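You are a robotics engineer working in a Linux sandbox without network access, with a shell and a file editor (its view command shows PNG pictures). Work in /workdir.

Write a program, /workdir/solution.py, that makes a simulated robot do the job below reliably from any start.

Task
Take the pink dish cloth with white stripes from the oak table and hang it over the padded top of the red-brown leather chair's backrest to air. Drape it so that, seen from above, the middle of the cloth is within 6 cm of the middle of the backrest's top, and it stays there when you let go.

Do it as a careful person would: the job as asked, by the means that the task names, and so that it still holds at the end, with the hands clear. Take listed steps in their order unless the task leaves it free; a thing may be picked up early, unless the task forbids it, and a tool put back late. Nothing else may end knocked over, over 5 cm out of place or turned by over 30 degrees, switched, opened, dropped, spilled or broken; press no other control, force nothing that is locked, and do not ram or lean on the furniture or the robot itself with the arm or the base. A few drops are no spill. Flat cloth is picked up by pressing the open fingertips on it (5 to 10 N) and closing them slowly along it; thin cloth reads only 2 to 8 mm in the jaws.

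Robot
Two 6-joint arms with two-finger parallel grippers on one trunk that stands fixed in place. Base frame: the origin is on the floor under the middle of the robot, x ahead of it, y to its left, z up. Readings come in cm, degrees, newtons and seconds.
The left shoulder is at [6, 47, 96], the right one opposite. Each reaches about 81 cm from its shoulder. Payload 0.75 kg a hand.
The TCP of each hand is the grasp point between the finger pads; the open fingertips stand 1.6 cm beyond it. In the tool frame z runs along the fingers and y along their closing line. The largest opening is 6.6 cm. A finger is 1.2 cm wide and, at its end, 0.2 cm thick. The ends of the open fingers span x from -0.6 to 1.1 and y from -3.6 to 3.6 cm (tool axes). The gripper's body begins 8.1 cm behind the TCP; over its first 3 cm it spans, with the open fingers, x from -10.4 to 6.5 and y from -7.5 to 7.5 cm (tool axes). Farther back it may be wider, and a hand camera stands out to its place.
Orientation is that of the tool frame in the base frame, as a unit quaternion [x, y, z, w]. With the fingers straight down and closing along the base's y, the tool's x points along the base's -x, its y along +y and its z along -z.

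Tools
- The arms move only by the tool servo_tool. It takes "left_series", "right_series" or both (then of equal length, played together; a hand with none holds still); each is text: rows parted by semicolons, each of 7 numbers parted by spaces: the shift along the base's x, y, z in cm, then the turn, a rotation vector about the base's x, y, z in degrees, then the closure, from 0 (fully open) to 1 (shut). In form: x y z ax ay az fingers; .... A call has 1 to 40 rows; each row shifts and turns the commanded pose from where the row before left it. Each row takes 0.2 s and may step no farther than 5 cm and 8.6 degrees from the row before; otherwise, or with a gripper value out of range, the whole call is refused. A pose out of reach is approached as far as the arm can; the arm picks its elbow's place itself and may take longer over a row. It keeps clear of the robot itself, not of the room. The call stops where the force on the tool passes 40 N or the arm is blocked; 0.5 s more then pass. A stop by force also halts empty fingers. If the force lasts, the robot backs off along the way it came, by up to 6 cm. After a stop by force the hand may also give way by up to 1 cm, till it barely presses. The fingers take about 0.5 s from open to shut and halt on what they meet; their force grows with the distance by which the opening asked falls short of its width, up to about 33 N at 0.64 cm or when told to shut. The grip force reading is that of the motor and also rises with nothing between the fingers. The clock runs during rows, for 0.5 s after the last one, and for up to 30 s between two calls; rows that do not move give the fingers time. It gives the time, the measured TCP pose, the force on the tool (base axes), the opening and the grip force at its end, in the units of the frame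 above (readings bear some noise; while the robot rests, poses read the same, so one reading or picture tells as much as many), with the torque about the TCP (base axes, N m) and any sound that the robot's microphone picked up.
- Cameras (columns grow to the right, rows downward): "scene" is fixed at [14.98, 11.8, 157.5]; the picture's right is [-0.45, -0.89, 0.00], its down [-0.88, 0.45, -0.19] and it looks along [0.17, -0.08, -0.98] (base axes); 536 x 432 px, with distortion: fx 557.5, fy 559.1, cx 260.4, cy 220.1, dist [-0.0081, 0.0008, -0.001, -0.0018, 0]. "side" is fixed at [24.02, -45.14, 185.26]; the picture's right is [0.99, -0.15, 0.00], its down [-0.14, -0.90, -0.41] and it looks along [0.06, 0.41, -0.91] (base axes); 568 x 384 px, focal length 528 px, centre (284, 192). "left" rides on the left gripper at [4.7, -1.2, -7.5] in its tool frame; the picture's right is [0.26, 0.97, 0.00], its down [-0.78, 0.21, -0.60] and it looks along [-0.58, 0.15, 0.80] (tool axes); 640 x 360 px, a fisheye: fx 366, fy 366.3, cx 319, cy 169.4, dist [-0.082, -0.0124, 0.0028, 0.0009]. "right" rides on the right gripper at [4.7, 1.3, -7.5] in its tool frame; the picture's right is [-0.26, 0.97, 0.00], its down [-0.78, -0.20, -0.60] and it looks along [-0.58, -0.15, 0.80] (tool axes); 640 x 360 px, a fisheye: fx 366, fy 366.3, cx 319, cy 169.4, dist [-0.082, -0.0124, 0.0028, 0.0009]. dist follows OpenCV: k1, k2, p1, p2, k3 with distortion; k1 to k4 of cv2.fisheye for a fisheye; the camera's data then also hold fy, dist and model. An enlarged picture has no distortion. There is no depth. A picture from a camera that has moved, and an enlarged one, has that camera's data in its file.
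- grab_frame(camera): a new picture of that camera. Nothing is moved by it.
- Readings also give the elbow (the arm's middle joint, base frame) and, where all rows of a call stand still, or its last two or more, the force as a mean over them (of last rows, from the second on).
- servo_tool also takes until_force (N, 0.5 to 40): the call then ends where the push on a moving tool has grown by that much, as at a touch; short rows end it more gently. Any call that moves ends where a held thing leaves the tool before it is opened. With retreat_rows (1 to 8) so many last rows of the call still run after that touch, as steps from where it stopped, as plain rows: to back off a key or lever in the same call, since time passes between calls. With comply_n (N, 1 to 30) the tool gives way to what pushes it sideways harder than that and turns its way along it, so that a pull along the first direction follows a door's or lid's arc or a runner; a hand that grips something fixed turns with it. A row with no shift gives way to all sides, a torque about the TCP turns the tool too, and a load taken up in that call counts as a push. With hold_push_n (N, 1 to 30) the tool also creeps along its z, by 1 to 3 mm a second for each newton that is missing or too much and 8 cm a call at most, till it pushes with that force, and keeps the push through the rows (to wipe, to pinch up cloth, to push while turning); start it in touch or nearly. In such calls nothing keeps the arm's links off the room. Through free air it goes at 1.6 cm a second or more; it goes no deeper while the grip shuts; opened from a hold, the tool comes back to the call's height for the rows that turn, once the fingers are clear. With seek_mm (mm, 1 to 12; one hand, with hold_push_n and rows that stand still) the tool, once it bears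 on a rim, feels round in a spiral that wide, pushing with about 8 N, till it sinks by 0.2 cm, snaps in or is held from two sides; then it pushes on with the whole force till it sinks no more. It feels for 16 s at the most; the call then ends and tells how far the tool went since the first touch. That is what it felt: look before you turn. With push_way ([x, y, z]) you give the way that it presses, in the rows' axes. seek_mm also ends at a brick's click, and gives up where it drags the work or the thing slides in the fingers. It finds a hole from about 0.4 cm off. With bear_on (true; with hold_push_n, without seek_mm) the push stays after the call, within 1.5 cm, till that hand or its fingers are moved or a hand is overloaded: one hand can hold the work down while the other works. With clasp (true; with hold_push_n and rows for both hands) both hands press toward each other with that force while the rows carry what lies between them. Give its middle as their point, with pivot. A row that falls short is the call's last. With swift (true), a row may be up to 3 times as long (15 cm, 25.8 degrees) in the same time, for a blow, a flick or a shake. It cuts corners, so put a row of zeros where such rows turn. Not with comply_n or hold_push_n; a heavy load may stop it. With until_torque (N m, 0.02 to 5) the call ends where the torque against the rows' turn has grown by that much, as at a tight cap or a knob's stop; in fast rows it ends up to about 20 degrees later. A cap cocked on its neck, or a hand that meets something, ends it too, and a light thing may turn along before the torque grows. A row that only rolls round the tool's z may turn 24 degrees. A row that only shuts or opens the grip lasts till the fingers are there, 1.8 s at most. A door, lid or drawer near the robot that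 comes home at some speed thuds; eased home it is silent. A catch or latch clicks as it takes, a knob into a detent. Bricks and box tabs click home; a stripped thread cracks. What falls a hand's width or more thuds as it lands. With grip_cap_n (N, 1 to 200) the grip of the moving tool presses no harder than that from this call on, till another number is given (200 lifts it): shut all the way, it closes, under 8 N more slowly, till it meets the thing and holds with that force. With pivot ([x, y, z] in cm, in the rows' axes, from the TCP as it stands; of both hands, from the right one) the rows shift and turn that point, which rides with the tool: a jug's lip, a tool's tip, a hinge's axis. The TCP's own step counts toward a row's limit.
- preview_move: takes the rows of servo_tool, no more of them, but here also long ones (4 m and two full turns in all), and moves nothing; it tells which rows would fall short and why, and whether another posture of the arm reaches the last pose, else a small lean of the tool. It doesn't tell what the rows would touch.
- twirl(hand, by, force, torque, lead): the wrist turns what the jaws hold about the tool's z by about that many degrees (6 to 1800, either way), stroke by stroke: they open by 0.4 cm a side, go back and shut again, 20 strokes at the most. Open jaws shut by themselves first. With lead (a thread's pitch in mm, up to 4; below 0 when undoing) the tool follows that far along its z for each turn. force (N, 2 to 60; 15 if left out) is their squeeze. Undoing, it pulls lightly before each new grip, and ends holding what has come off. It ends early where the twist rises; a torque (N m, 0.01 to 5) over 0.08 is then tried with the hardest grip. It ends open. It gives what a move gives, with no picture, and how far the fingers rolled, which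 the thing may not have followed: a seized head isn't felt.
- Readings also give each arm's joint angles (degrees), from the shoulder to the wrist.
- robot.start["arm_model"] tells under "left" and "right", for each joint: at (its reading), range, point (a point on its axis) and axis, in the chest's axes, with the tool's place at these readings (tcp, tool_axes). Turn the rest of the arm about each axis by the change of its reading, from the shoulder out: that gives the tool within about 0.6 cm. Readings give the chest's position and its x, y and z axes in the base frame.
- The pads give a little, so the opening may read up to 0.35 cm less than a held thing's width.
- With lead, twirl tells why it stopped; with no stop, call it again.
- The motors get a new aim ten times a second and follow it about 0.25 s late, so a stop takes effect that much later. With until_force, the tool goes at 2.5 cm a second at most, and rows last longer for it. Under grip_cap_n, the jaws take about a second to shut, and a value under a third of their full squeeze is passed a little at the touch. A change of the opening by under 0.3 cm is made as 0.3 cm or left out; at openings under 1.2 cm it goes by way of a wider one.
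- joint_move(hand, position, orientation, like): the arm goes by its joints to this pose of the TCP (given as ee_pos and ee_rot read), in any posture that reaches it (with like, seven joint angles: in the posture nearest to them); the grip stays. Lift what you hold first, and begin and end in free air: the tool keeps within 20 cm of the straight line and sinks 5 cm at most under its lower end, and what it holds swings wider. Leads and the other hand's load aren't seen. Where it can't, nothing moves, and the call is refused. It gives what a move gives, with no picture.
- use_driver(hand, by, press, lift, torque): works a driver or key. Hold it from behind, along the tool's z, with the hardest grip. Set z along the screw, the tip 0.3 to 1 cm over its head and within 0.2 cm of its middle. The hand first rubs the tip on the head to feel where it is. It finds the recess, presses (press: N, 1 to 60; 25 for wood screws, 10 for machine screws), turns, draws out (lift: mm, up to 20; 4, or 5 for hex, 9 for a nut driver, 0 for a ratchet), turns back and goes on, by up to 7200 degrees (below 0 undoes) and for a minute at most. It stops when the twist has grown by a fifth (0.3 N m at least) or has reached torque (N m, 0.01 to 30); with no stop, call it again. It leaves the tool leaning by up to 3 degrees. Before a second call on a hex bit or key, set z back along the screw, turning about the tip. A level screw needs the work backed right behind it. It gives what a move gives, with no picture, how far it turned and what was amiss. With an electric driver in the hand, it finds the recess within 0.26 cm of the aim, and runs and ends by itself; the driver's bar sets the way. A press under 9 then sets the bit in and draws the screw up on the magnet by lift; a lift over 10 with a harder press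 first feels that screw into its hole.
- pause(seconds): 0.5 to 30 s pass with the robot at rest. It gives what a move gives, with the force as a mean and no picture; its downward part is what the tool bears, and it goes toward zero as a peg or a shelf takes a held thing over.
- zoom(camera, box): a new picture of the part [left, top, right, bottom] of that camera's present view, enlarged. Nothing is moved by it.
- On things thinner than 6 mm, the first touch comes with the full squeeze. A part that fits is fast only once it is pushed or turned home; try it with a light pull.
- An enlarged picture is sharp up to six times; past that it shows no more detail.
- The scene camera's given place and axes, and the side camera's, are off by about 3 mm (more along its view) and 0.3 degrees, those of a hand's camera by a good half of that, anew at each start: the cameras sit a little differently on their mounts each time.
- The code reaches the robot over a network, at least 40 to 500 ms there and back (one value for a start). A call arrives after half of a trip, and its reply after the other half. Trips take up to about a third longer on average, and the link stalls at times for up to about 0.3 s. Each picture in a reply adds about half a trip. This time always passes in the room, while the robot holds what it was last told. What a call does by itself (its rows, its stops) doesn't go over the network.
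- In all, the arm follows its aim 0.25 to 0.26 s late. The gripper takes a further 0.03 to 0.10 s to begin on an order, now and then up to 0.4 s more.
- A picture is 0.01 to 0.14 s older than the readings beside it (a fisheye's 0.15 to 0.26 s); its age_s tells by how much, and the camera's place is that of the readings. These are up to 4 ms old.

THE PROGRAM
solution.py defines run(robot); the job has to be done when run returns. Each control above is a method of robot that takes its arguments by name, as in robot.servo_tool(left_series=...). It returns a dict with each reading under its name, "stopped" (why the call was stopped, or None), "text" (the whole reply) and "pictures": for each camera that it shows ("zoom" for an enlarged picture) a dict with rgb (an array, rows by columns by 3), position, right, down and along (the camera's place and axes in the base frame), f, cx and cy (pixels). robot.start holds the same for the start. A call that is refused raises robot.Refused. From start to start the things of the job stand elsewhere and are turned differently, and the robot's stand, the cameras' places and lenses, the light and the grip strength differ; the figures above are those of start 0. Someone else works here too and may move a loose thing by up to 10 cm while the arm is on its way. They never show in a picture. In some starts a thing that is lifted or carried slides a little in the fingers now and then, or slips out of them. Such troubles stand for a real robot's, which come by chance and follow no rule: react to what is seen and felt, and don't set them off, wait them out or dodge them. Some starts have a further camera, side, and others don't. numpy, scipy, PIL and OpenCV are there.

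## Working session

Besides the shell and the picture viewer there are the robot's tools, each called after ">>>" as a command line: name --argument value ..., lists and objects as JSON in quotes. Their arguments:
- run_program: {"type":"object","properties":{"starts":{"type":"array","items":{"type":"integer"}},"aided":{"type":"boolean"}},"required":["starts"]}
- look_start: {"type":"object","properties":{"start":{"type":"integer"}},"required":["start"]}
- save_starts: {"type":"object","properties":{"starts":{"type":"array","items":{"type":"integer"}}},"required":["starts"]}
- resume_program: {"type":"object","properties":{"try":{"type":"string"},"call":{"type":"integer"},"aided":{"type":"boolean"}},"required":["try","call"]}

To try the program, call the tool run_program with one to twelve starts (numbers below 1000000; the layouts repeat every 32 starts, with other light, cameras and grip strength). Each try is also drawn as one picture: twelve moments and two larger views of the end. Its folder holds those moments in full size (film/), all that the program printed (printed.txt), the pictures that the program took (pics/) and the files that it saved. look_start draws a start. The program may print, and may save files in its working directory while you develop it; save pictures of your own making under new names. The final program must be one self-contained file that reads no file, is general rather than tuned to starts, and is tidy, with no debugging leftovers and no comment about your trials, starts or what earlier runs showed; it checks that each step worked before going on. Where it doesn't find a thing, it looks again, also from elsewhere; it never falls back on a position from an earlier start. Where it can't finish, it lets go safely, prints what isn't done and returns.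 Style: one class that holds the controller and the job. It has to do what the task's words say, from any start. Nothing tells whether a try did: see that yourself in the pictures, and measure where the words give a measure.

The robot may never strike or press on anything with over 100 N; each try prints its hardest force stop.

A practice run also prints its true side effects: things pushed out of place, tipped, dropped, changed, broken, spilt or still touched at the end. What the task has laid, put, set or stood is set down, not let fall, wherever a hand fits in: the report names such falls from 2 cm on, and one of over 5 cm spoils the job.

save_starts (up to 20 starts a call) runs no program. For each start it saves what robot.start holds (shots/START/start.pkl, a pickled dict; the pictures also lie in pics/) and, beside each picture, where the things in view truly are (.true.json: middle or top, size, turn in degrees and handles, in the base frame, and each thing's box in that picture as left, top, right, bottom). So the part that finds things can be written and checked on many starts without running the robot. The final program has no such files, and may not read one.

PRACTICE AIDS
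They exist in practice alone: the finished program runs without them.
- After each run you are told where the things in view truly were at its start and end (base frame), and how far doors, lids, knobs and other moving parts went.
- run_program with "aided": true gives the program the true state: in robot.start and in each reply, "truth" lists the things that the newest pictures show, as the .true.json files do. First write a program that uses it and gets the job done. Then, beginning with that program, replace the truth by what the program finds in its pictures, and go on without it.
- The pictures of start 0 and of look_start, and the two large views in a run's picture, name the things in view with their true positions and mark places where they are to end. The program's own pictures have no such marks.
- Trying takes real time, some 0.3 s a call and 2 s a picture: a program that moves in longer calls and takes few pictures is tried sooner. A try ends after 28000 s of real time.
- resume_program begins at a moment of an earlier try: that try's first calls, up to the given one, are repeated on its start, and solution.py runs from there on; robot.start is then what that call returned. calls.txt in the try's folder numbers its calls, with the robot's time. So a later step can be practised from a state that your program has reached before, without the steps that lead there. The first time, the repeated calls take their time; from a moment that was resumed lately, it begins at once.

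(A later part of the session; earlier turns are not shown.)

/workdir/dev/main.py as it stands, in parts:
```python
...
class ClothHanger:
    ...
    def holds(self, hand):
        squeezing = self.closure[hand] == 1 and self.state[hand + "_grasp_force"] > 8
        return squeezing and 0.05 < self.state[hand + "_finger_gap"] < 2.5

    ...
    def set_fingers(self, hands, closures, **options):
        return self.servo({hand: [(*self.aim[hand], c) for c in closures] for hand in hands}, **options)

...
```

```bash
cd /workdir && cat dev/main.py && cat dev/f3.py && cat dev/dbg.py
```

```text
"""Hang the pink dish cloth over the backrest of the leather chair."""
import cv2
import numpy as np
from scipy.spatial import ConvexHull
from scipy.spatial.transform import Rotation

HANDS = ("left", "right")
SIDE = {"left": 1.0, "right": -1.0}
OTHER = {"left": "right", "right": "left"}
UP = np.array([0.0, 0.0, 1.0])

# The robot (cm, degrees, newtons).
FINGERS_DOWN = Rotation.from_quat([0, 1, 0, 0])
TIP = np.array([0.8, 0.0, 1.6])  # between the fingertips, in the tool frame
WRIST = np.array([0.0, 0.0, -20.0])  # the wrist joint, in the tool frame
WRIST_REACH = 58.6
EASY_REACH = 56.5  # an arm stretched farther reads the friction of its joints as a large force
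HALF_OPENING = 3.3
MIN_SPAN = 18.0
EASY_LEAN = 43  # with the fingertips on the table
MAX_LEAN = 48
DECK_EDGE_X = 18.0
PRESSING = {"hold_push_n": 7, "push_way": [0, 0, -1]}

# The sizes of the things (cm).
TABLE_TOP = 76.0
BACKREST_TOP = 76.5
BACKREST_THICKNESS = 10.0
BACKREST_LENGTH = 48.0
OUTLINE_HEIGHT = 72.0
GAP = 6.9  # from the backrest's middle to where fingers fit between it and the table
CLOTH_SIDE = 30.0
HANG = 24.0  # how far the cloth hangs below two hands
HANG_FROM_CORNER = 35.0

LOW = 10.0  # lifted no higher than this, the cloth falls flat again when it is put down
ATTEMPTS = 6


class Setback(Exception):
    pass


class ClothHanger:
    def __init__(self, robot):
        self.robot = robot
        self.state = robot.start
        chest = np.array(robot.start["chest position"])
        self.shoulder = {h: chest + [6.0, 47.0 * SIDE[h], 0.0] for h in HANDS}
        self.closure = {h: 0.0 for h in HANDS}
        self.aim = {h: self.pose(h) for h in HANDS}
        self.backrest = None
        self.table_edge = None
        self.home = None

    # ------------------------------------------------------------ geometry

    @staticmethod
    def unit(vector):
        return np.asarray(vector, float) / np.linalg.norm(vector)

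    @staticmethod
    def left_of(direction):
        return np.array([-direction[1], direction[0]])

    @staticmethod
    def heading(direction):
        return np.degrees(np.arctan2(direction[1], direction[0]))

    @staticmethod
    def direction(heading):
        return np.array([np.cos(np.radians(heading)), np.sin(np.radians(heading))])

    @staticmethod
    def hand_for(place):
        return "left" if place[1] > 0 else "right"

    @staticmethod
    def attitude(heading, lean=0.0):
        """Fingers down, leaning toward the heading and closing across it."""
        return Rotation.from_euler("ZY", [heading, -lean], degrees=True) * FINGERS_DOWN

    @staticmethod
    def wrist_offset(lean):
        """How far the wrist of a leaning hand is behind its fingertips and above them."""
        sin, cos = np.sin(np.radians(lean)), np.cos(np.radians(lean))
        across, _, along = TIP - WRIST
        return along * sin - across * cos, along * cos + across * sin

    def reaching_attitude(self, hand, tip, closing, min_lean=0):
        """The most upright attitude that reaches the tip with ease and closes about along `closing`."""
        wanted = self.heading(closing) - 90 * SIDE[hand]
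        x, y, z = np.asarray(tip) - self.shoulder[hand]
        extra_lean = np.clip(2 * (tip[2] - TABLE_TOP), 0, 27)
        headings, leans = np.meshgrid(np.linspace(wanted, self.heading([x, y]), 31),
                                      np.arange(min_lean, MAX_LEAN + extra_lean + 1))
        behind, above = self.wrist_offset(leans)
        dx, dy = behind * self.direction(headings)
        stretch = np.linalg.norm([x - dx, y - dy, z + above], axis=0)
        cost = (1000 * np.maximum(stretch - WRIST_REACH, 0) + 5 * np.maximum(stretch - EASY_REACH, 0)
                + leans + np.maximum(leans - EASY_LEAN - extra_lean, 0) + 0.02 * (headings - wanted) ** 2)
        return self.attitude(headings.flat[np.argmin(cost)], leans.flat[np.argmin(cost)])

    def spare_reach(self, hand, place, lean=EASY_LEAN):
        """How much farther than this place on the table the hand could reach."""
        behind, above = self.wrist_offset(lean)
        reach = behind + np.sqrt(WRIST_REACH ** 2 - (TABLE_TOP + above - self.shoulder[hand][2]) ** 2)
        return reach - np.linalg.norm(place[:2] - self.shoulder[hand][:2])

    def from_backrest(self, points):
        """How far points are from the backrest's middle: across it, toward the table, and along it."""
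        middle, front = self.backrest
        return (points - middle) @ front, (points - middle) @ self.left_of(front)

    def over_backrest(self, points, margin=0.0):
        across, along = self.from_backrest(points)
        return (abs(across) < BACKREST_THICKNESS / 2 + margin) & (abs(along) < BACKREST_LENGTH / 2 + margin)

    def over_table(self, points, margin=0.0):
        return points[..., 0] > np.polyval(self.table_edge, points[..., 1]) - margin

    # -------------------------------------------------------------- motion

    def pose(self, hand):
        """The measured place of the fingertips and attitude of the hand."""
        attitude = Rotation.from_quat(self.state[hand + "_ee_rot"])
        return self.state[hand + "_ee_pos"] + attitude.apply(TIP), attitude

    def tip(self, hand):
        return self.pose(hand)[0]

    def roll(self, hand):
        """The slope of the line from one fingertip to the other."""
        return np.degrees(np.arcsin(self.pose(hand)[1].apply([0, 1, 0])[2]))

    def holds(self, hand):
        squeezing = self.closure[hand] == 1 and self.state[hand + "_grasp_force"] > 8
        return squeezing and 0.05 < self.state[hand + "_finger_gap"] < 2.5

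    def holding(self):
        return [hand for hand in HANDS if self.holds(hand)]

    def servo(self, rows, **options):
        """Play rows {hand: [(fingertip place, attitude, closure)]}; False if they were cut short."""
        series = {}
        for hand, hand_rows in rows.items():
            steps = []
            for (last_tip, last_attitude, *_), (tip, attitude, closure) in zip([self.aim[hand], *hand_rows], hand_rows):
                shift = tip - attitude.apply(TIP) - last_tip + last_attitude.apply(TIP)
                steps.append(np.r_[shift, (attitude * last_attitude.inv()).as_rotvec(degrees=True), closure])
            series[hand + "_series"] = ";".join(" ".join(f"{v:.3f}" for v in step) for step in steps)
        self.state = self.robot.servo_tool(**series, **options)
        cut_short = self.state["stopped"] or "out of reach" in self.state["text"]
        for hand, hand_rows in rows.items():
            tip, attitude, self.closure[hand] = hand_rows[-1]
            if "hold_push_n" in options:  # the push leaves the command a little below the surface
                tip = np.r_[tip[:2], self.tip(hand)[2] - 1.5]
            self.aim[hand] = self.pose(hand) if cut_short else (tip, attitude)
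        return not cut_short

    def move(self, *waypoints, step=3.0, **options):
        """Pass through waypoints {hand: (fingertip place, attitude)}; False if stopped."""
        rows = {hand: [] for hand in waypoints[0]}
        for start, end in zip((self.aim, *waypoints), waypoints):
            shifts = {h: np.asarray(end[h][0], float) - start[h][0] for h in rows}
            turns = {h: (end[h][1] * start[h][1].inv()).as_rotvec() for h in rows}
            count = 1 + int(max(max(np.linalg.norm(shifts[h]) / step, np.linalg.norm(turns[h]) / 0.12) for h in rows))
            for h in rows:
                tip, attitude = start[h]
                rows[h] += [(tip + t * shifts[h], Rotation.from_rotvec(t * turns[h]) * attitude, self.closure[h])
                            for t in np.arange(1, count + 1) / count]
        total = len(next(iter(rows.values())))
        return all(self.servo({hand: rows[hand][first:first + 40] for hand in rows}, **options)
                   for first in range(0, total, 40))

    def go(self, *waypoints, step=3.0):
        """Like move, but the hands have to arrive with what they hold."""
        held = self.holding()
        arrived = self.move(*waypoints, step=step)
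        if self.holding() != held:
            raise Setback("the cloth slipped out of the fingers")
        if not arrived:
            raise Setback("the arm was stopped short")

    def shift(self, hands, offset, step=1.5, **options):
        return self.move({h: (self.aim[h][0] + offset, self.aim[h][1]) for h in hands}, step=step, **options)

    def settle(self, waypoint, tolerance=0.5):
        """Make up for the sag and friction of the joints."""
        for _ in range(2):
            off = {h: pose for h, pose in waypoint.items() if np.linalg.norm(self.tip(h) - pose[0]) > tolerance}
            if off:
                self.aim.update({h: (self.tip(h), self.aim[h][1]) for h in off})
                self.go(off, step=1.0)

    def set_fingers(self, hands, closures, **options):
        return self.servo({hand: [(*self.aim[hand], c) for c in closures] for hand in hands}, **options)

    def overhead(self, hand, tip):
        """A place well above this one, drawn toward the shoulder so that it stays in reach."""
        x, y, z = tip + 5 * self.unit(self.shoulder[hand] - tip)
        return np.array([x, y, max(z, TABLE_TOP + 18)])

    def park(self, hands=HANDS):
        """Raise the hands, bring them in front of their shoulders and open them."""
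        aside = {h: ([28.0, 42.0 * SIDE[h], TABLE_TOP + 24], self.attitude(-30 * SIDE[h])) for h in hands}
        aside = {h: pose for h, pose in aside.items() if np.linalg.norm(self.tip(h) - pose[0]) > 2.0}
        if aside:
            self.go({h: (self.overhead(h, self.tip(h)), self.aim[h][1]) for h in aside}, aside)
            self.settle(aside, 2.0)
        if any(self.closure[hand] for hand in hands):
            self.set_fingers(hands, [0.0] * 2)

    def press(self, hand):
        """Lower the fingertips until they bear on what is under them."""
        for _ in range(4):
            height = self.tip(hand)[2]
            if not self.set_fingers([hand], [self.closure[hand]] * 4, **PRESSING):
                break
            if abs(height - self.tip(hand)[2]) < 0.1:
                return
        raise Setback("the fingertips find no firm rest")

    def rock(self, hand, angle, closures=(0.0,) * 6):
        """Change the roll by this angle while the fingertips press."""
        tip, attitude = self.aim[hand]
        turn = np.radians(angle) * self.unit(np.cross(attitude.apply([0, 1, 0]), UP))
        shares = np.minimum(1.5 * np.arange(1, len(closures) + 1) / len(closures), 1)
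        self.servo({hand: [(tip, Rotation.from_rotvec(share * turn) * attitude, closure)
                           for share, closure in zip(shares, closures)]}, **PRESSING)
        return self.roll(hand), self.tip(hand)[2]

    def roll_to(self, hand, roll):
        for _ in range(3):
            if abs(roll - self.roll(hand)) > 0.7:
                self.rock(hand, roll - self.roll(hand))

    def find_level(self, hand):
        """The roll at which both fingertips touch: there the hand stands lowest."""
        (roll_a, height_a), (roll_b, height_b) = self.rock(hand, 7), self.rock(hand, -14)
        return np.clip((roll_a + roll_b) / 2 - np.degrees((height_a - height_b) / (2 * HALF_OPENING)), -6, 6)

    # -------------------------------------------------------------- vision

    def picture(self, camera):
        return self.robot.grab_frame(camera=camera)["pictures"][camera]

    @staticmethod
    def project(picture, points):
        rays = points - picture["position"]
        x, y, z = (rays @ picture[axis] for axis in ("right", "down", "along"))
        k = picture.get("dist", np.zeros(5))
        if picture.get("model") == "fisheye":
            radius = np.hypot(x, y) + 1e-9
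            angle = np.minimum(np.arctan2(radius, z), 1.5)
            scale = angle * np.polyval([*k[3::-1], 1], angle ** 2) / radius
            u, v = x * scale, y * scale
        else:
            x, y = (np.clip(c / np.maximum(z, 1e-3), -2, 2) for c in (x, y))
            r2 = x * x + y * y
            scale = np.polyval([k[4], k[1], k[0], 1], r2)
            u = x * scale + 2 * k[2] * x * y + k[3] * (r2 + 2 * x * x)
            v = y * scale + 2 * k[3] * x * y + k[2] * (r2 + 2 * y * y)
        return picture["f"] * u + picture["cx"], picture.get("fy", picture["f"]) * v + picture["cy"]

    def top_view(self, picture, height, centre=(50.0, 0.0), half=(45.0, 70.0), cell=0.25):
        """The picture laid on a level plane: each cell's place and what colour it shows."""
        x, y = np.meshgrid(*(c + np.arange(-h, h, cell) for c, h in zip(centre, half)), indexing="ij")
        u, v = self.project(picture, np.dstack([x, y, np.full_like(x, height)]))
        rgb = cv2.GaussianBlur(np.asarray(picture["rgb"], np.float32) / 255, (0, 0), 0.8)
        rgb = cv2.remap(rgb, u.astype(np.float32), v.astype(np.float32), cv2.INTER_LINEAR)
        hue, saturation, value = cv2.split(cv2.cvtColor(rgb, cv2.COLOR_RGB2HSV))
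        hue = (hue + 180) % 360 - 180
        rosy = (rgb @ [0.5, -1.0, 0.5] > 0.085 * value) & (hue > -75) & (value > 0.28)
        rosy &= saturation < np.where(hue < 0, 0.65, 0.5)
        sample = hue[self.morph(rosy & (hue < 8), cv2.MORPH_OPEN, 1.0, cell)]
        # Warm light brings the hue of the cloth close to that of the leather, so the divide goes with it.
        pink = rosy & (hue < (max(11 + 0.55 * np.percentile(sample, 25), 0) if len(sample) else 0))
        return {
            "xy": np.dstack([x, y]),
            "cell": cell,
            "value": value,
            "pink": pink,
            "leather": ~pink & (hue > 2) & (hue < 22) & (saturation > 0.38) & (value > 0.12),
            "oak": (hue > 24) & (hue < 58) & (saturation > 0.25) & (value > 0.3),
        }

    @staticmethod
    def morph(mask, operation, size, cell):
        width = int(size / cell) | 1
        kernel = cv2.getStructuringElement(cv2.MORPH_ELLIPSE, (width, width))
        return cv2.morphologyEx(mask.astype(np.uint8), operation, kernel) > 0

    def patch(self, mask, cell, bridge=3.0):
        """The largest patch of a mask, without specks and with gaps up to `bridge` closed."""
        mask = self.morph(self.morph(mask, cv2.MORPH_OPEN, 0.8, cell), cv2.MORPH_CLOSE, bridge, cell)
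        count, labels, stats, _ = cv2.connectedComponentsWithStats(mask.astype(np.uint8))
        return labels == 1 + np.argmax(stats[1:, cv2.CC_STAT_AREA]) if count > 1 else mask

    def leather_view(self, picture):
        """A top view with the lit top of the backrest marked; its sides and the seat are darker."""
        view = self.top_view(picture, OUTLINE_HEIGHT)
        leather = self.patch(view["leather"], view["cell"])
        bright = np.percentile(view["value"][leather], 80) if leather.any() else 1.0
        return {**view, "lit": view["leather"] & (view["value"] > 0.68 * bright)}

    def find_backrest(self, picture):
        """The middle of the backrest's top and its direction toward the table, or None."""
< truncated lines 310-483 >
...round(hand, self.tip(hand), 9.0), corner)
            if np.linalg.norm((grip[0] - self.tip(hand))[:2] - 0.15 * corner["outward"]) < 0.9:
                return self.gather(hand, self.roll(hand), 5 * raising_outer)
            self.shift([hand], 6.5 * UP)
        raise Setback("the fingertips do not land on the corner")

    def draw_closer(self, hand, grip, flat):
        """Slide the cloth into the other hand's reach: with plenty to spare if that takes only a short way."""
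        goal = grip[0].copy()
        while self.spare_reach(OTHER[hand], goal) < max(4.5 - 0.3 * np.linalg.norm(goal - grip[0]), 1.2):
            goal -= [0.25 * self.over_table(goal, -5.8), 0.15 * SIDE[hand], 0]
            if np.linalg.norm(goal - grip[0]) > CLOTH_SIDE:
                raise Setback("the cloth is out of reach")
        self.closure[hand] = 0.0 if flat else 0.7  # wide open fingers would stand beside a rumple, not on it
        inset = np.r_[self.backrest[1], 0.0]  # a fingertip on the bare table would hold the hand back
        self.touch(hand, grip[0] + inset, grip[1])
        for least in (0.0, 1.5):
            way = (goal + inset - self.tip(hand)) * [1, 1, 0]
            if np.linalg.norm(way) > least:
                self.shift([hand], way, step=0.5, **PRESSING)
        self.shift([hand], 7 * UP)
        self.closure[hand] = 0.0

    def take_in_both_hands(self, cloth):
        """Pinch a flat cloth at its two near corners, a rumpled one at its two ends."""
        inward, nearness = (cloth["inward"], 1.0) if cloth["flat"] else (self.backrest[1], 0.2)
        near = self.hand_for(cloth["middle"])
        far = OTHER[near]
        near_corner, far_corner = ({"outward": SIDE[hand] * self.left_of(inward) - nearness * inward,
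                                    "closing": inward, "flat": cloth["flat"]} for hand in (near, far))
        grip = first = self.plan_grip(near, cloth["points"], far_corner)
        points = self.approach(near, grip, far_corner)
        for wanted in (2.8, 0.3, 0.0):
            if self.spare_reach(far, self.plan_grip(far, points, far_corner)[0]) > wanted:
                break
            self.draw_closer(near, self.plan_grip(near, points, far_corner), cloth["flat"])
            grip = np.r_[self.tip(near)[:2], TABLE_TOP], grip[1]
            points = self.approach(near, grip, far_corner)
        self.park([near])
        self.pinch_corner(far, points, far_corner)
        drawn = (grip[0] - first[0])[:2] * [0.5, 1]
        grip = self.plan_grip(near, cloth["points"] + drawn, near_corner)
        self.pinch_corner(near, self.approach(near, grip, near_corner), near_corner)
        self.home = (self.tip(near) + self.tip(far))[:2] / 2

    def take_in_one_hand(self, cloth):
        """Pinch a heaped or misplaced cloth near its end, where the table or the backrest bears it."""
        points = cloth["points"]
        borne = points[self.over_table(points, -HALF_OPENING - 1) | self.over_backrest(points, -HALF_OPENING - 0.5)]
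        if len(borne) < 100:
            raise Setback("the cloth has fallen out of reach")
        end = borne[np.argmax(np.linalg.norm(borne - points.mean(axis=0), axis=1) - 0.3 * borne[:, 0])]
        tip = np.r_[borne[np.linalg.norm(borne - end, axis=1) < 6].mean(axis=0), TABLE_TOP]
        hand = self.hand_for(tip)
        self.pinch_rumple(hand, (tip, self.reaching_attitude(hand, tip, self.backrest[1])))

    # ------------------------------------------------------------- hanging

    def edge_pose(self, hands, middle, height, facing, span):
        """The hands' poses on a level line, leaning apart enough to clear each other."""
        apart = int(np.clip(2.5 * (27 - span), 5, 35)) if span else 0
        tips = {h: np.r_[middle + SIDE[h] * span / 2 * self.left_of(facing), height] for h in hands}
        return {h: (tips[h], self.reaching_attitude(h, tips[h], facing, apart)) for h in hands}

    def drape(self, flat):
        """Lower the cloth's free end behind the backrest, draw the rest over the top and let it down in front."""
        left, right = (self.tip(hand) for hand in HANDS)
        start, edge = (left + right)[:2] / 2, (right - left)[:2]
        facing, span = self.left_of(self.unit(edge)), np.linalg.norm(edge) - 1.2
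        clear = BACKREST_TOP + HANG + 6
        self.go(*(self.edge_pose(HANDS, start, height, facing, span)
                  for height in np.linspace(left[2], clear, 6)[1:]), step=1.5)

        self.backrest = self.follow_backrest(self.picture("scene"))
        middle, front = self.backrest

        def at(ahead, above):
            return self.edge_pose(HANDS, middle + ahead * front, BACKREST_TOP + above, front, span)

        way = middle + 16 * front - start
        self.go(*(self.edge_pose(HANDS, start + t * way, clear, self.unit(facing + t * (front - facing)), span)
                  for t in np.linspace(0.2, 1, 5)), step=2.0)
        self.settle(at(16, HANG + 4), 1.5)
        half = BACKREST_THICKNESS / 2
        behind = -half - min((middle[0] - half - DECK_EDGE_X) / 2, 3.0)
        self.go(at(half, HANG + 3), at(behind - 2, HANG + 2), at(behind - 1, HANG - 2), at(behind, HANG - 6),
                at(behind, HANG / 2), step=1.0)
        if flat:
            self.go(at(0, HANG / 3), at(GAP + 2, 4.0), at(GAP, 4.0), at(GAP, 1.5), step=1.0)
            self.settle(at(GAP, 1.0), 0.4)
            self.dip(HANDS, at)
        else:  # the weight of a rumpled cloth is close to the fingers, so they let go on the top
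            self.go(at(-3, HANG / 3), at(2.5, 3.0), step=1.0)
            self.settle(at(2.5, 1.0))
            self.set_fingers(HANDS, np.linspace(0.9, 0.5, 5))
            self.shift(HANDS, 9 * UP, step=0.7)

    def dip(self, hands, at):
        """Lower the fingers between backrest and table, let go there and come up again."""
        self.move(at(GAP, -3.2), step=0.6)
        self.set_fingers(hands, [0.8] * 3)
        # Rising away from the backrest keeps the fingers from dragging the cloth back up.
        self.go(at(GAP + 0.7, -2.5), at(GAP + 1.4, 1.5), at(GAP + 2.5, 7), step=0.5)

    def tuck(self, along):
        """Push a fold down into the gap, this far along the backrest from its middle."""
        middle, front = self.backrest
        spot = middle + along * self.left_of(front) + 0.7 * front  # rubbing on the backrest would drag the cloth down
        hands = [self.hand_for(spot)]

        def at(ahead, above):
            return self.edge_pose(hands, spot + ahead * front, BACKREST_TOP + above, front, 0)

        self.set_fingers(hands, [1.0] * 2)
        self.go(at(GAP - 1.5, 18), at(GAP - 1.5, 5))
        self.settle(at(GAP - 1.0, 3.5), 0.4)
        self.dip(hands, at)

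    def lies_across(self, cloth):
        """Whether the cloth lies right across the middle of the backrest's top."""
        across, along = self.from_backrest(cloth["points"])
        return np.hypot(across.mean(), along.mean()) < 5.0 and across.min() < -3.0 and 3.0 < across.max() < GAP + 6

    def is_spread(self, cloth):
        """Whether a cloth across the backrest covers both of its flanks with its whole width."""
        across, along = self.from_backrest(cloth["points"])
        return all(np.ptp(along[flank]) > 0.8 * CLOTH_SIDE for flank in (across < -3.0, across > 3.0))

    def find_fold(self, cloth):
        """How far along the backrest a fold stands out toward the table, whatever its height may be, or None."""
        points, eye = cloth["points"], cloth["seen from"]
        lowest = points + (points - eye[:2]) * CLOTH_SIDE / 2 / (eye[2] - TABLE_TOP)
        across, along = self.from_backrest(points)
        fold = np.minimum(across, self.from_backrest(lowest)[0]) > GAP + 0.7
        return along[fold].mean() if fold.mean() > 0.015 else None

    def finish(self, cloth):
        """Tuck in a fold that has caught at the table, see that the cloth stays, and report."""
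        fold = self.find_fold(cloth)
        if fold is not None and self.is_spread(cloth):
            self.tuck(fold)
            cloth = self.survey()
        self.state = self.robot.pause(seconds=3)
        later = self.survey()
        if not self.lies_across(later) or np.linalg.norm(later["middle"] - cloth["middle"]) > 1.5:
            raise Setback("the cloth does not stay in place")
        if self.is_spread(later):
            print("The cloth hangs over the middle of the backrest.")
        else:
            print("Not fully done: the cloth is on the middle of the backrest, but rumpled rather than spread.")

    # ---------------------------------------------------------- recovering

    def lay_out(self, hands):
        """Lower the hanging cloth where it was found; from one hand, trail it along the table's edge."""
        tips = np.array([self.tip(hand)[:2] for hand in hands])
        front, span, hang = self.backrest[1], np.linalg.norm(tips[0] - tips[-1]), HANG
        first = last = np.array([np.polyval(self.table_edge, self.home[1]) + 9, self.home[1]])
        if len(hands) == 1:
            self.park([OTHER[hands[0]]])
            near, hang = self.hand_for(first), HANG_FROM_CORNER
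            trail = 0.45 * CLOTH_SIDE * SIDE[near] * self.left_of(front)
            first, last = first - trail, first + (trail if near in hands else -trail)
        way = [(tips.mean(axis=0), hang + 6), (first, hang + 6)]
        way += [(first + t * (last - first), hang + t * (2 - hang)) for t in np.linspace(0, 1, 5)]
        self.go(*(self.edge_pose(hands, middle, TABLE_TOP + above, front, span) for middle, above in way), step=2.0)

    def put_down(self):
        """Rest the held cloth on a surface and let go of it."""
        hands = self.holding()
        if max(self.tip(hand)[2] for hand in hands) > TABLE_TOP + LOW:
            self.lay_out(hands)
        self.shift(hands, min(TABLE_TOP + 1.5 - min(self.tip(hand)[2] for hand in hands), 0) * UP, step=1.0)
        self.set_fingers(hands, np.linspace(0.9, 0.6, 4))

    # ------------------------------------------------------------- the job

    def attempt(self, cloth):
        """Hang the cloth up or, if two hands cannot take it as it lies, lift it to be laid out."""
        points = cloth["points"]
        if np.ptp(points[:, 1]) > 0.8 * CLOTH_SIDE and self.over_table(points, 2.0).mean() > 0.8:
            self.take_in_both_hands(cloth)
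            try:
                self.drape(cloth["flat"])
            except Setback:
                if len(self.holding()) < len(HANDS):
                    raise
                self.drape(cloth["flat"])
        else:
            self.take_in_one_hand(cloth)
            self.shift(self.holding(), 2 * LOW * UP)

    def run(self):
        problem = "it does not hang in the middle of the backrest"
        for attempts_left in reversed(range(ATTEMPTS + 1)):
            try:
                if self.holding():
                    self.put_down()
                cloth = self.survey()
                if self.lies_across(cloth):
                    self.finish(cloth)
                    return
                if attempts_left:
                    self.attempt(cloth)
            except (Setback, self.robot.Refused) as setback:
                problem = str(setback)
                print("Setback:", problem)
        self.set_fingers(HANDS, [0.0] * 3)
        print("Not done: the cloth is not hung over the backrest;", problem)


def run(robot):
    ClothHanger(robot).run()

def _job(self):
    self.closure = {h: 1.0 for h in HANDS}
    def g(n): print('GAP', n, self.state['time'], [(self.state[h + '_finger_gap'], self.state[h + '_grasp_force']) for h in HANDS], self.state['stopped'])
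    L = ['left']
    g('start')
    self.set_fingers(L, [1.0] * 3, grip_cap_n=30); g('cap30')
    self.set_fingers(L, [1.0] * 3, grip_cap_n=200); g('cap200')
    for trial in ([0.99, 1, 1], [0.9, 1, 1], [0.9, 0.9, 1, 1], [0.85, 1, 1]):
        for k in range(6):
            if self.state['left_grasp_force'] < 22: break
            self.set_fingers(L, [0.7] * 2)
            self.rock('left', 0.5 * (-1) ** k, np.linspace(0.72, 1, 4 + k)); g('ramp')
        self.set_fingers(L, trial); g(trial)
ClothHanger.run = _job


# ---- development wrapper
np.set_printoptions(precision=1, suppress=True, linewidth=200)
def _fmt(v):
    if isinstance(v, dict): return {k: _fmt(x) for k, x in v.items() if k not in ('points', 'rgb', 'xy', 'seen from')} if 'rgb' not in v else 'pic'
    if isinstance(v, (tuple, list)): return [_fmt(x) for x in v]
    if isinstance(v, np.ndarray): return np.round(v.astype(float), 2).tolist() if v.size < 10 else v.shape
    if isinstance(v, (float, np.floating)): return round(float(v), 2)
    if isinstance(v, np.poly1d): return _fmt(v.c)
    if isinstance(v, np.bool_): return bool(v)
    if isinstance(v, Rotation): return np.round((v * FINGERS_DOWN.inv()).as_euler('ZYX', degrees=True)).tolist()
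    return v
def _wrap(name):
    f = getattr(ClothHanger, name)
    def g(self, *a, **k):
        if not name.startswith(('find', 'plan', 'follow', 'judge')): print('>>', name, _fmt(a))
        r = f(self, *a, **k)
        if r is not None or name.startswith('find'): print('  ', name, '=', _fmt(r))
        return r
    setattr(ClothHanger, name, g)
for _n in list(vars(ClothHanger)):
    if _n.startswith(('find', 'plan', 'pinch', 'draw', 'drape', 'survey', 'follow', 'judge', 'take_in', 'put_down', 'recover', 'tuck', 'finish')): _wrap(_n)
_servo = ClothHanger.servo
def _s(self, rows, **o):
    r = _servo(self, rows, **o)
    print('     t%.0f n%d' % (self.state['time'], len(list(rows.values())[0])), *['%s aim%s tip%s %s F%s g%.2f/%.0fN' % (h[0], self.aim[h][0], self.tip(h), str(_fmt(self.pose(h)[1]))+' r%.1f z%.2f'%(self.roll(h),self.tip(h)[2]), np.round(self.state[h + '_ft_force']), self.state[h + '_finger_gap'], self.state[h + '_grasp_force']) for h in rows], 'PUSH' if 'hold_push_n' in o else '', ('STOP ' + self.state['stopped'][:110]) if self.state['stopped'] else '', *[l for l in self.state['text'].split('\n') if 'sound' in l or 'heard' in l or not (l.startswith(('left_','right_','chest','time','stop')) or 'joints allow' in l)])
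    if EXTRA and len(rows) == 2 and min(self.closure.values()) > .5 and self.tip('left')[2] < 79 and self.tip('left')[0] < self.backrest[0][0] + 9 and self.closure['left'] == 1:
        self.picture('left')
    return r
ClothHanger.servo = _s
def _p(self, camera):
    r = self.robot.grab_frame(camera=camera)
    t = [x for x in r.get('truth') or [] if x['name'] == 'dish cloth']
    print('     pic', camera, *([t[0]['centre'], t[0].get('own_corners')] if t else []))
    return r['pictures'][camera]
ClothHanger.picture = _p
EXTRA = False
def run(robot):
    import contextlib, io, traceback
    out = io.StringIO()
    with contextlib.redirect_stdout(out):
        try: ClothHanger(robot).run()
        except Exception: traceback.print_exc(file=out)
    open('log.txt', 'w').write(out.getvalue())
    print('\n'.join(l[:150] for l in out.getvalue().split('\n') if l and l[0] not in ' >'))
```

```bash
cd /workdir && sed -n 305,486p dev/main.py
```

```text
        return {**view, "lit": view["leather"] & (view["value"] > 0.68 * bright)}

    def find_backrest(self, picture):
        """The middle of the backrest's top and its direction toward the table, or None."""
        view = self.leather_view(picture)
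        points = view["xy"][self.patch(view["lit"], view["cell"])]
        if len(points) * view["cell"] ** 2 < 0.3 * BACKREST_LENGTH * BACKREST_THICKNESS:
            return None
        _, size, angle = cv2.minAreaRect(points.astype(np.float32))
        if abs(max(size) - BACKREST_LENGTH) > 6:
            return None
        front = self.direction(angle + (90 if size[0] > size[1] else 0))
        front *= np.sign(front[0])
        along = points @ self.left_of(front)
        slices = [points[abs(along - s) < 0.5] for s in np.arange(along.min() + 5, along.max() - 5)]
        edge = np.array([p[np.argmax(p @ front)] for p in slices], np.float32)
        line = cv2.fitLine(edge, cv2.DIST_L1, 0, 0.01, 0.01).ravel().astype(float)
        front = self.left_of(line[:2])
        front *= np.sign(front[0])
        along = points @ self.left_of(front)
        middle = (along.min() + along.max()) / 2
        return (line[2:] @ front - BACKREST_THICKNESS / 2) * front + middle * self.left_of(front), front

    def follow_backrest(self, picture):
        """Shift the known backrest by what it takes to cover the leather in view, however little that is."""
        view = self.leather_view(picture)
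        solid = self.morph(view["lit"], cv2.MORPH_OPEN, 2.0, view["cell"])
        points = view["xy"][solid & self.over_backrest(view["xy"], 12.0)]
        middle, front = self.backrest
        for axis, size in ((front, BACKREST_THICKNESS), (self.left_of(front), BACKREST_LENGTH)):
            offsets = (points - middle) @ axis
            beyond = offsets.max(initial=size / 2) + offsets.min(initial=-size / 2)
            if abs(beyond) > 2.0:
                middle = middle + beyond * axis
        return middle, front

    def find_table_edge(self, picture):
        """Slope and offset of the line x(y) where the bright table top begins, or None."""
        view = self.top_view(picture, TABLE_TOP, self.backrest[0] + [23.0, 0.0], (20.0, 50.0))
        before, after = (np.roll(view["value"], cells, axis=0) for cells in (2, -2))
        rise = (after - before) * (before > 0) * (np.roll(view["oak"], -4, axis=0) & ~np.roll(view["oak"], 12, axis=0))
        x, y = view["xy"][rise > 0.1].T
        bins = view["xy"][:, 0, 0] - view["cell"] / 2
        slopes = np.arange(-0.4, 0.4, 0.005)
        votes = np.array([np.convolve(np.histogram(x - slope * y, bins, weights=rise[rise > 0.1])[0], [1, 2, 1], "same")
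                          for slope in slopes])
        slope, row = np.unravel_index(np.argmax(votes), votes.shape)
        return (slopes[slope], view["xy"][row, 0, 0]) if votes.max() > 40 else None

    def find_cloth(self, picture):
        """What a picture shows of the cloth, or None."""
        view = self.top_view(picture, TABLE_TOP)
        points = view["xy"][self.patch(view["pink"], view["cell"])]
        if len(points) * view["cell"] ** 2 < 25:
            return None
        middle, size, angle = cv2.minAreaRect(points.astype(np.float32))
        flat = min(size) > 0.8 * CLOTH_SIDE and ConvexHull(points).volume > 0.85 * np.prod(size)
        return {"points": points, "middle": np.array(middle), "flat": flat, "seen from": picture["position"],
                "inward": self.direction((angle + 45) % 90 - 45)}

    def cloth_around(self, hand, place, radius):
        """The points of the cloth that a hand's camera sees around this place and at its height."""
        view = self.top_view(self.picture(hand), place[2], place[:2], (radius, radius), 0.15)
        pink = self.morph(view["pink"], cv2.MORPH_OPEN, 0.5, view["cell"])
        return view["xy"][pink & self.morph(self.patch(pink, view["cell"]), cv2.MORPH_DILATE, 1.0, view["cell"])]

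    def look_down_at(self, place):
        hand = self.hand_for(place)
        heading = self.heading(place - self.shoulder[hand][:2])
        attitude = self.attitude(heading - 14 * SIDE[hand])
        self.move({hand: (np.r_[place - 25 * self.direction(heading), TABLE_TOP + 32], attitude)})
        picture = self.picture(hand)
        self.park([hand])
        return picture

    def search(self, name, find, scene, places):
        """Look for a thing in the scene picture, then by the side camera, then by the hands at these places."""
        found = find(scene)
        if not found and "side" in self.robot.start["pictures"]:
            found = find(self.picture("side"))
        for place in places:
            found = found or find(self.look_down_at(np.array(place)))
        if not found:
            raise Setback(f"the {name} is nowhere to be seen")
        return found

    def survey(self):
        """With the hands out of the way, find the backrest, the table's edge and the cloth."""
        self.park()
        scene = self.picture("scene")
        if self.backrest:
            self.backrest = self.follow_backrest(scene)
        else:
            self.backrest = self.search("backrest", self.find_backrest, scene, [(32, 5), (32, -5)])
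        self.table_edge = self.table_edge or self.search("table", self.find_table_edge, scene, [(45, 10), (45, -10)])
        cloth = self.search("cloth", self.find_cloth, scene, [(60, 35), (55, 5), (60, -30)])
        for _ in range(2):
            if not cloth["flat"] and self.over_table(cloth["middle"]):
                cloth = self.find_cloth(self.look_down_at(cloth["middle"])) or cloth
        if self.home is None:
            self.home = cloth["middle"]
        return cloth

    # ---------------------------------------------------------- picking up

    def plan_grip(self, hand, points, corner):
        """The pose nearest to the corner in which both open fingertips stand on flat cloth, or astride a rumple."""
        if len(points) < 400:
            raise Setback("the cloth is not where it was")
        outward, closing = corner["outward"], corner["closing"]
        points = np.r_[points, points - 4 * outward]  # the cloth goes on where glare or a finger hides it
        normals, offsets = np.hsplit(ConvexHull(points).equations, [2])
        points = points[self.over_table(points, -HALF_OPENING - 0.7)]
        for _ in range(2):
            room = HALF_OPENING * abs(normals @ closing) + 0.8 * (normals @ self.left_of(closing)) ** 4
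            margins = 1.2 + (room if corner["flat"] else 1.0)
            inside = points[(points @ normals.T + offsets.T + margins).max(axis=1) < 0]
            if not len(inside):
                raise Setback("there is no room on the cloth for the fingertips")
            tip = np.r_[inside[np.argmax(inside @ outward)], TABLE_TOP]
            attitude = self.reaching_attitude(hand, tip, corner["closing"])
            closing = attitude.apply([0, 1, 0])[:2]
        return tip, attitude

    def approach(self, hand, grip, corner):
        """Hover with the camera on a grip until a close look agrees with it; gives the cloth's points there."""
        for _ in range(3):
            tip, attitude = grip
            hover = tip + np.r_[7 * self.unit(attitude.apply([1, 0, 0])[:2]), 6]
            over = [{hand: (hover + 9 * UP, attitude)}] if np.linalg.norm(hover - self.tip(hand)) > 15 else []
            self.go(*over, {hand: (hover, attitude)})
            points = self.cloth_around(hand, tip, 14.0)
            grip = self.plan_grip(hand, points, corner)
            if np.linalg.norm(grip[0] - self.tip(OTHER[hand])) < MIN_SPAN:
                raise Setback("there is no room on the cloth for two hands")
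            if np.linalg.norm(grip[0] - tip) < 3.5:
                return points
        raise Setback("the cloth is not where it was")

    def touch(self, hand, tip, attitude):
        if self.spare_reach(hand, tip, MAX_LEAN) < -0.5:
            raise Setback("the cloth is out of reach")
        if np.linalg.norm(tip - self.tip(hand)) > 15:
            self.go({hand: (self.overhead(hand, tip), attitude)})
        self.go({hand: (tip + 5 * UP, attitude)}, {hand: (tip + 0.8 * UP, attitude)}, step=1.2)
        self.press(hand)

    def gather(self, hand, roll, sweep):
        """Close the pressing fingertips while the load rocks from one to the other, until they hold a fold."""
        for offset in (0, 2.5, -2.5):
            self.roll_to(hand, roll + offset)
            self.rock(hand, sweep, np.linspace(0.06, 1, 14))
            opening = self.state[hand + "_finger_gap"] / (2 * HALF_OPENING)
            if opening > 0.2:
                self.set_fingers([hand], np.linspace(1.05 - opening, 1, 8), **PRESSING)
            self.set_fingers([hand], [1.0] * 3)
            if self.holds(hand):
                return
            self.rock(hand, -sweep, [*np.linspace(0.9, 0, 8), 0.0])
        raise Setback("the pinch caught no cloth")

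    def pinch_rumple(self, hand, grip):
        self.touch(hand, *grip)
        self.gather(hand, -1.5, 3)

    def pinch_corner(self, hand, points, corner):
        """Set both fingertips inside a corner, check their place by the camera, and pinch."""
        grip = self.plan_grip(hand, points, corner)
        if not corner["flat"]:
            return self.pinch_rumple(hand, grip)
        level, lag = None, np.zeros(3)
        raising_outer = np.sign(grip[1].apply([0, 1, 0])[:2] @ corner["outward"])
        for _ in range(4):
            self.touch(hand, grip[0] + lag, grip[1])
            level = self.find_level(hand) if level is None else level
            self.roll_to(hand, level - 1.5 * raising_outer)
            lag[:2] = np.clip(grip[0] + lag - self.tip(hand), -0.6, 0.6)[:2]
            grip = self.plan_grip(hand, self.cloth_around(hand, self.tip(hand), 9.0), corner)
            if np.linalg.norm((grip[0] - self.tip(hand))[:2] - 0.15 * corner["outward"]) < 0.9:
                return self.gather(hand, self.roll(hand), 5 * raising_outer)
            self.shift([hand], 6.5 * UP)
        raise Setback("the fingertips do not land on the corner")
```

>>> resume_program --try "042_start64006" --call 42

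```text
start 64006: the program ran to its end; ended at 196 s after 30 calls; force stops 0; side effects: dish cloth is still touched; picture: runs/043_start64006/film.png
truly, at the start (base frame, cm): dish cloth middle [56.9, 26.9, 76.1], its own corners [[72.8, 42.4, 76.1], [42.5, 42.7, 76.1], [41.7, 12.3, 76.1], [71.9, 12.1, 76.1]], 100% lying open; leather chair middle [41.7, 0.0, 38.2], turned 90.0 degrees; paper sheet middle [44.3, -9.1, 76.0], its own corners [[36.0, -24.3, 76.0], [54.0, -23.5, 76.0], [52.7, 6.1, 76.0], [34.7, 5.4, 76.0]], 100% lying open; glue pack middle [56.4, -24.0, 81.7], turned -65.0 degrees; plastic tub middle [57.9, -29.0, 79.8], turned -90.0 degrees; masking tape roll middle [58.7, -30.8, 79.4], turned -90.0 degrees
truly, at the end (base frame, cm): dish cloth middle [53.2, 23.9, 76.4], its own corners [[68.6, 38.3, 76.1], [46.9, 39.5, 76.1], [39.9, 10.6, 76.1], [65.1, 8.2, 76.1]], 79% lying open; leather chair middle [41.7, 0.0, 38.2], turned 90.0 degrees; paper sheet middle [44.3, -9.1, 76.0], its own corners [[36.0, -24.3, 76.0], [54.0, -23.5, 76.0], [52.7, 6.1, 76.0], [34.7, 5.4, 76.0]], 100% lying open; rear wheels middle [70.6, 8.0, 77.7], turned to 0.3 degrees (shut 0.0, open 360.0); yellow toy truck tipper bed middle [70.9, 5.9, 80.6], turned to -0.0 degrees (shut 0.0, open 55.0); toy truck middle [71.2, 4.0, 80.4], turned -82.0 degrees; front wheels middle [71.8, -0.5, 77.7], turned to 0.3 degrees (shut 0.0, open 360.0); glue pack middle [56.4, -24.0, 81.7], turned -65.0 degrees; plastic tub middle [57.9, -29.0, 79.8], turned -90.0 degrees
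truly, parts that move: rear wheels turns from 0 (shut) to 360 (open) degrees: -0 at the start, -0 to 0.3 on the way, 0.3 at the end; yellow toy truck tipper bed turns from 0 (shut) to 55 (open) degrees: -0 at the start, -0 to -0 on the way, -0 at the end; front wheels turns from 0 (shut) to 360 (open) degrees: -0 at the start, -0 to 0.3 on the way, 0.3 at the end
GAP start 100.8 [(0.23, 8.8), (0.22, 33.5)] None
GAP cap30 102.5 [(0.23, 8.3), (0.22, 33.1)] None
GAP cap200 104.2 [(0.23, 8.6), (0.22, 32.9)] None
GAP [0.99, 1, 1] 115.5 [(0.23, 8.2), (0.22, 33.2)] None
GAP [0.9, 1, 1] 118.2 [(0.2, 30.8), (0.22, 32.6)] None
GAP ramp 122.7 [(0.2, 29.5), (0.22, 33.1)] None
GAP ramp 127.3 [(0.2, 32.8), (0.22, 33.2)] None
GAP ramp 132.2 [(0.2, 32.7), (0.22, 32.8)] None
GAP ramp 137.3 [(0.19, 33.2), (0.22, 33.0)] None
GAP ramp 142.9 [(0.19, 33.4), (0.22, 33.2)] None
GAP ramp 153.1 [(0.19, 32.8), (0.22, 33.0)] None
GAP [0.9, 0.9, 1, 1] 156.0 [(0.19, 30.6), (0.22, 33.3)] None
GAP ramp 160.5 [(0.19, 32.9), (0.22, 33.6)] None
GAP ramp 165.6 [(0.2, 33.2), (0.22, 33.2)] None
GAP ramp 170.6 [(0.19, 32.7), (0.22, 33.2)] None
GAP ramp 175.7 [(0.19, 32.9), (0.22, 32.9)] None
GAP ramp 181.4 [(0.19, 32.6), (0.22, 33.2)] None
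GAP ramp 187.4 [(0.19, 32.8), (0.22, 33.3)] None
GAP [0.85, 1, 1] 195.3 [(0.22, 10.7), (0.22, 33.5)] None
```

```bash
cd /workdir && cp dev/main.py dev/main_v6.py && python3 - <<'E'
s=open('dev/main.py').read()
s=s.replace('''self.state[hand + "_grasp_force"] > 8''','''self.state[hand + "_grasp_force"] > 2''')
s=s.replace('''            self.set_fingers([hand], [1.0] * 3)
            if self.holds(hand):''','''            self.squeeze(hand)
            if self.holds(hand):''')
s=s.replace('''    def overhead(self, hand, tip):''','''    def squeeze(self, hand):
        """Shut the fingers with their full force; as they leave out very small steps, that may take a run-up."""
        for first in (1.0, 0.9, 0.9, 0.9):
            self.set_fingers([hand], [first, 1.0, 1.0])
            if self.state[hand + "_grasp_force"] > 15:
                break

    def overhead(self, hand, tip):''')
open('dev/main.py','w').write(s)
E
cat dev/main.py dev/dbg.py > solution.py; grep -n -B30 -A3 "do not land" runs/042_start332/log.txt | cut -c1-220 | head -90
```

```text
34-     t34 n16 r aim[44.8  9.8 76.8] tip[44.5  9.5 76.9] [75.0, -40.0, 1.0] r0.9 z76.88 F[-7. -7.  5.] g6.59/0N  
35-     t35 n4 r aim[44.8  9.8 74.8] tip[44.6  9.7 76.3] [74.0, -41.0, 1.0] r1.0 z76.33 F[-12. -14.  11.] g6.59/0N PUSH 
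36-     t37 n4 r aim[44.8  9.8 74.8] tip[44.7  9.8 76.3] [74.0, -41.0, 1.0] r1.1 z76.32 F[-7. -9. 11.] g6.59/0N PUSH 
37-     t39 n6 r aim[44.8  9.8 75.1] tip[45.  10.1 76.6] [69.0, -41.0, 9.0] r6.8 z76.56 F[-15. -15.  13.] g6.55/0N PUSH 
38-     t40 n6 r aim[44.8  9.8 75.2] tip[45.2 10.4 76.7] [79.0, -43.0, -8.0] r-5.8 z76.69 F[ 8.  8. 14.] g6.57/0N PUSH 
39-   find_level = 1.7
40-     t42 n6 r aim[44.8  9.8 74.9] tip[45.1 10.2 76.4] [75.0, -42.0, -0.0] r-0.4 z76.43 F[-11. -13.  12.] g6.57/0N PUSH 
41-     pic right
42-   plan_grip = [[45.07, 8.84, 76.0], [76.0, -38.0, -0.0]]
43-     t44 n5 r aim[44.8  9.8 81.4] tip[44.3  9.1 78. ] [75.0, -38.0, 1.0] r0.7 z78.01 F[ 17.  20. -10.] g6.59/0N  
44-     t46 n6 r aim[44.8  8.5 76.8] tip[44.4  8.3 76.4] [75.0, -38.0, 1.0] r1.2 z76.41 F[-8. -9.  6.] g6.59/0N  
45-     t47 n4 r aim[44.8  8.5 74.8] tip[44.6  8.5 76.3] [75.0, -39.0, 2.0] r1.2 z76.31 F[ -9. -10.  10.] g6.59/0N PUSH 
46-     t49 n6 r aim[44.8  8.5 74.9] tip[44.9  8.7 76.4] [75.0, -40.0, 0.0] r0.2 z76.36 F[ -7. -11.  14.] g6.59/0N PUSH 
47-     pic right
48-   plan_grip = [[45.91, 7.98, 76.0], [74.0, -37.0, -0.0]]
49-     t51 n5 r aim[44.8  8.5 81.4] tip[44.2  7.7 78. ] [75.0, -36.0, 1.0] r0.9 z78.04 F[ 9.  9. -9.] g6.59/0N  
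50-     t53 n6 r aim[45.8  7.7 76.8] tip[45.4  7.5 76.8] [74.0, -37.0, 1.0] r1.0 z76.79 F[-4. -3.  6.] g6.59/0N  
51-     t54 n4 r aim[45.8  7.7 74.8] tip[45.6  7.7 76.3] [74.0, -38.0, 1.0] r1.1 z76.32 F[-12. -14.  12.] g6.59/0N PUSH 
52-     t56 n4 r aim[45.8  7.7 74.8] tip[45.7  7.7 76.3] [73.0, -38.0, 2.0] r1.2 z76.31 F[-12. -14.  12.] g6.59/0N PUSH 
53-     t58 n6 r aim[45.8  7.7 74.8] tip[45.9  7.9 76.3] [74.0, -39.0, 0.0] r0.2 z76.34 F[ 4.  4. 11.] g6.59/0N PUSH 
54-     pic right
55-   plan_grip = [[47.41, 7.78, 76.0], [74.0, -40.0, 0.0]]
56-     t59 n5 r aim[45.8  7.7 81.3] tip[45.3  6.9 78.3] [74.0, -35.0, 1.0] r0.9 z78.32 F[13. 15. -9.] g6.59/0N  
57-     t61 n6 r aim[47.3  7.6 76.8] tip[46.9  7.3 76.8] [74.0, -40.0, 1.0] r1.1 z76.84 F[-6. -7.  5.] g6.59/0N  
58-     t63 n4 r aim[47.3  7.6 74.8] tip[47.   7.5 76.3] [73.0, -41.0, 2.0] r1.3 z76.32 F[-13. -13.  10.] g6.59/0N PUSH 
59-     t64 n4 r aim[47.3  7.6 74.8] tip[47.2  7.6 76.3] [73.0, -41.0, 2.0] r1.2 z76.31 F[-13. -14.  12.] g6.59/0N PUSH 
60-     t66 n6 r aim[47.3  7.6 74.9] tip[47.4  7.8 76.4] [73.0, -41.0, 0.0] r0.3 z76.35 F[ 4.  4. 11.] g6.59/0N PUSH 
61-     pic right
62-   plan_grip = [[45.04, 9.27, 76.0], [76.0, -39.0, 0.0]]
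63-     t68 n5 r aim[47.3  7.6 81.4] tip[46.7  6.8 78. ] [73.0, -38.0, 1.0] r1.1 z78.05 F[11. 13. -9.] g6.59/0N  
64:Setback: the fingertips do not land on the corner
65->> survey []
66-     t73 n22 r aim[ 28. -42. 100.] tip[ 28.3 -41.8 100.1] [30.0, 0.0, 1.0] r1.3 z100.13 F[12.  5.  1.] g6.59/0N  
67-     pic scene
```

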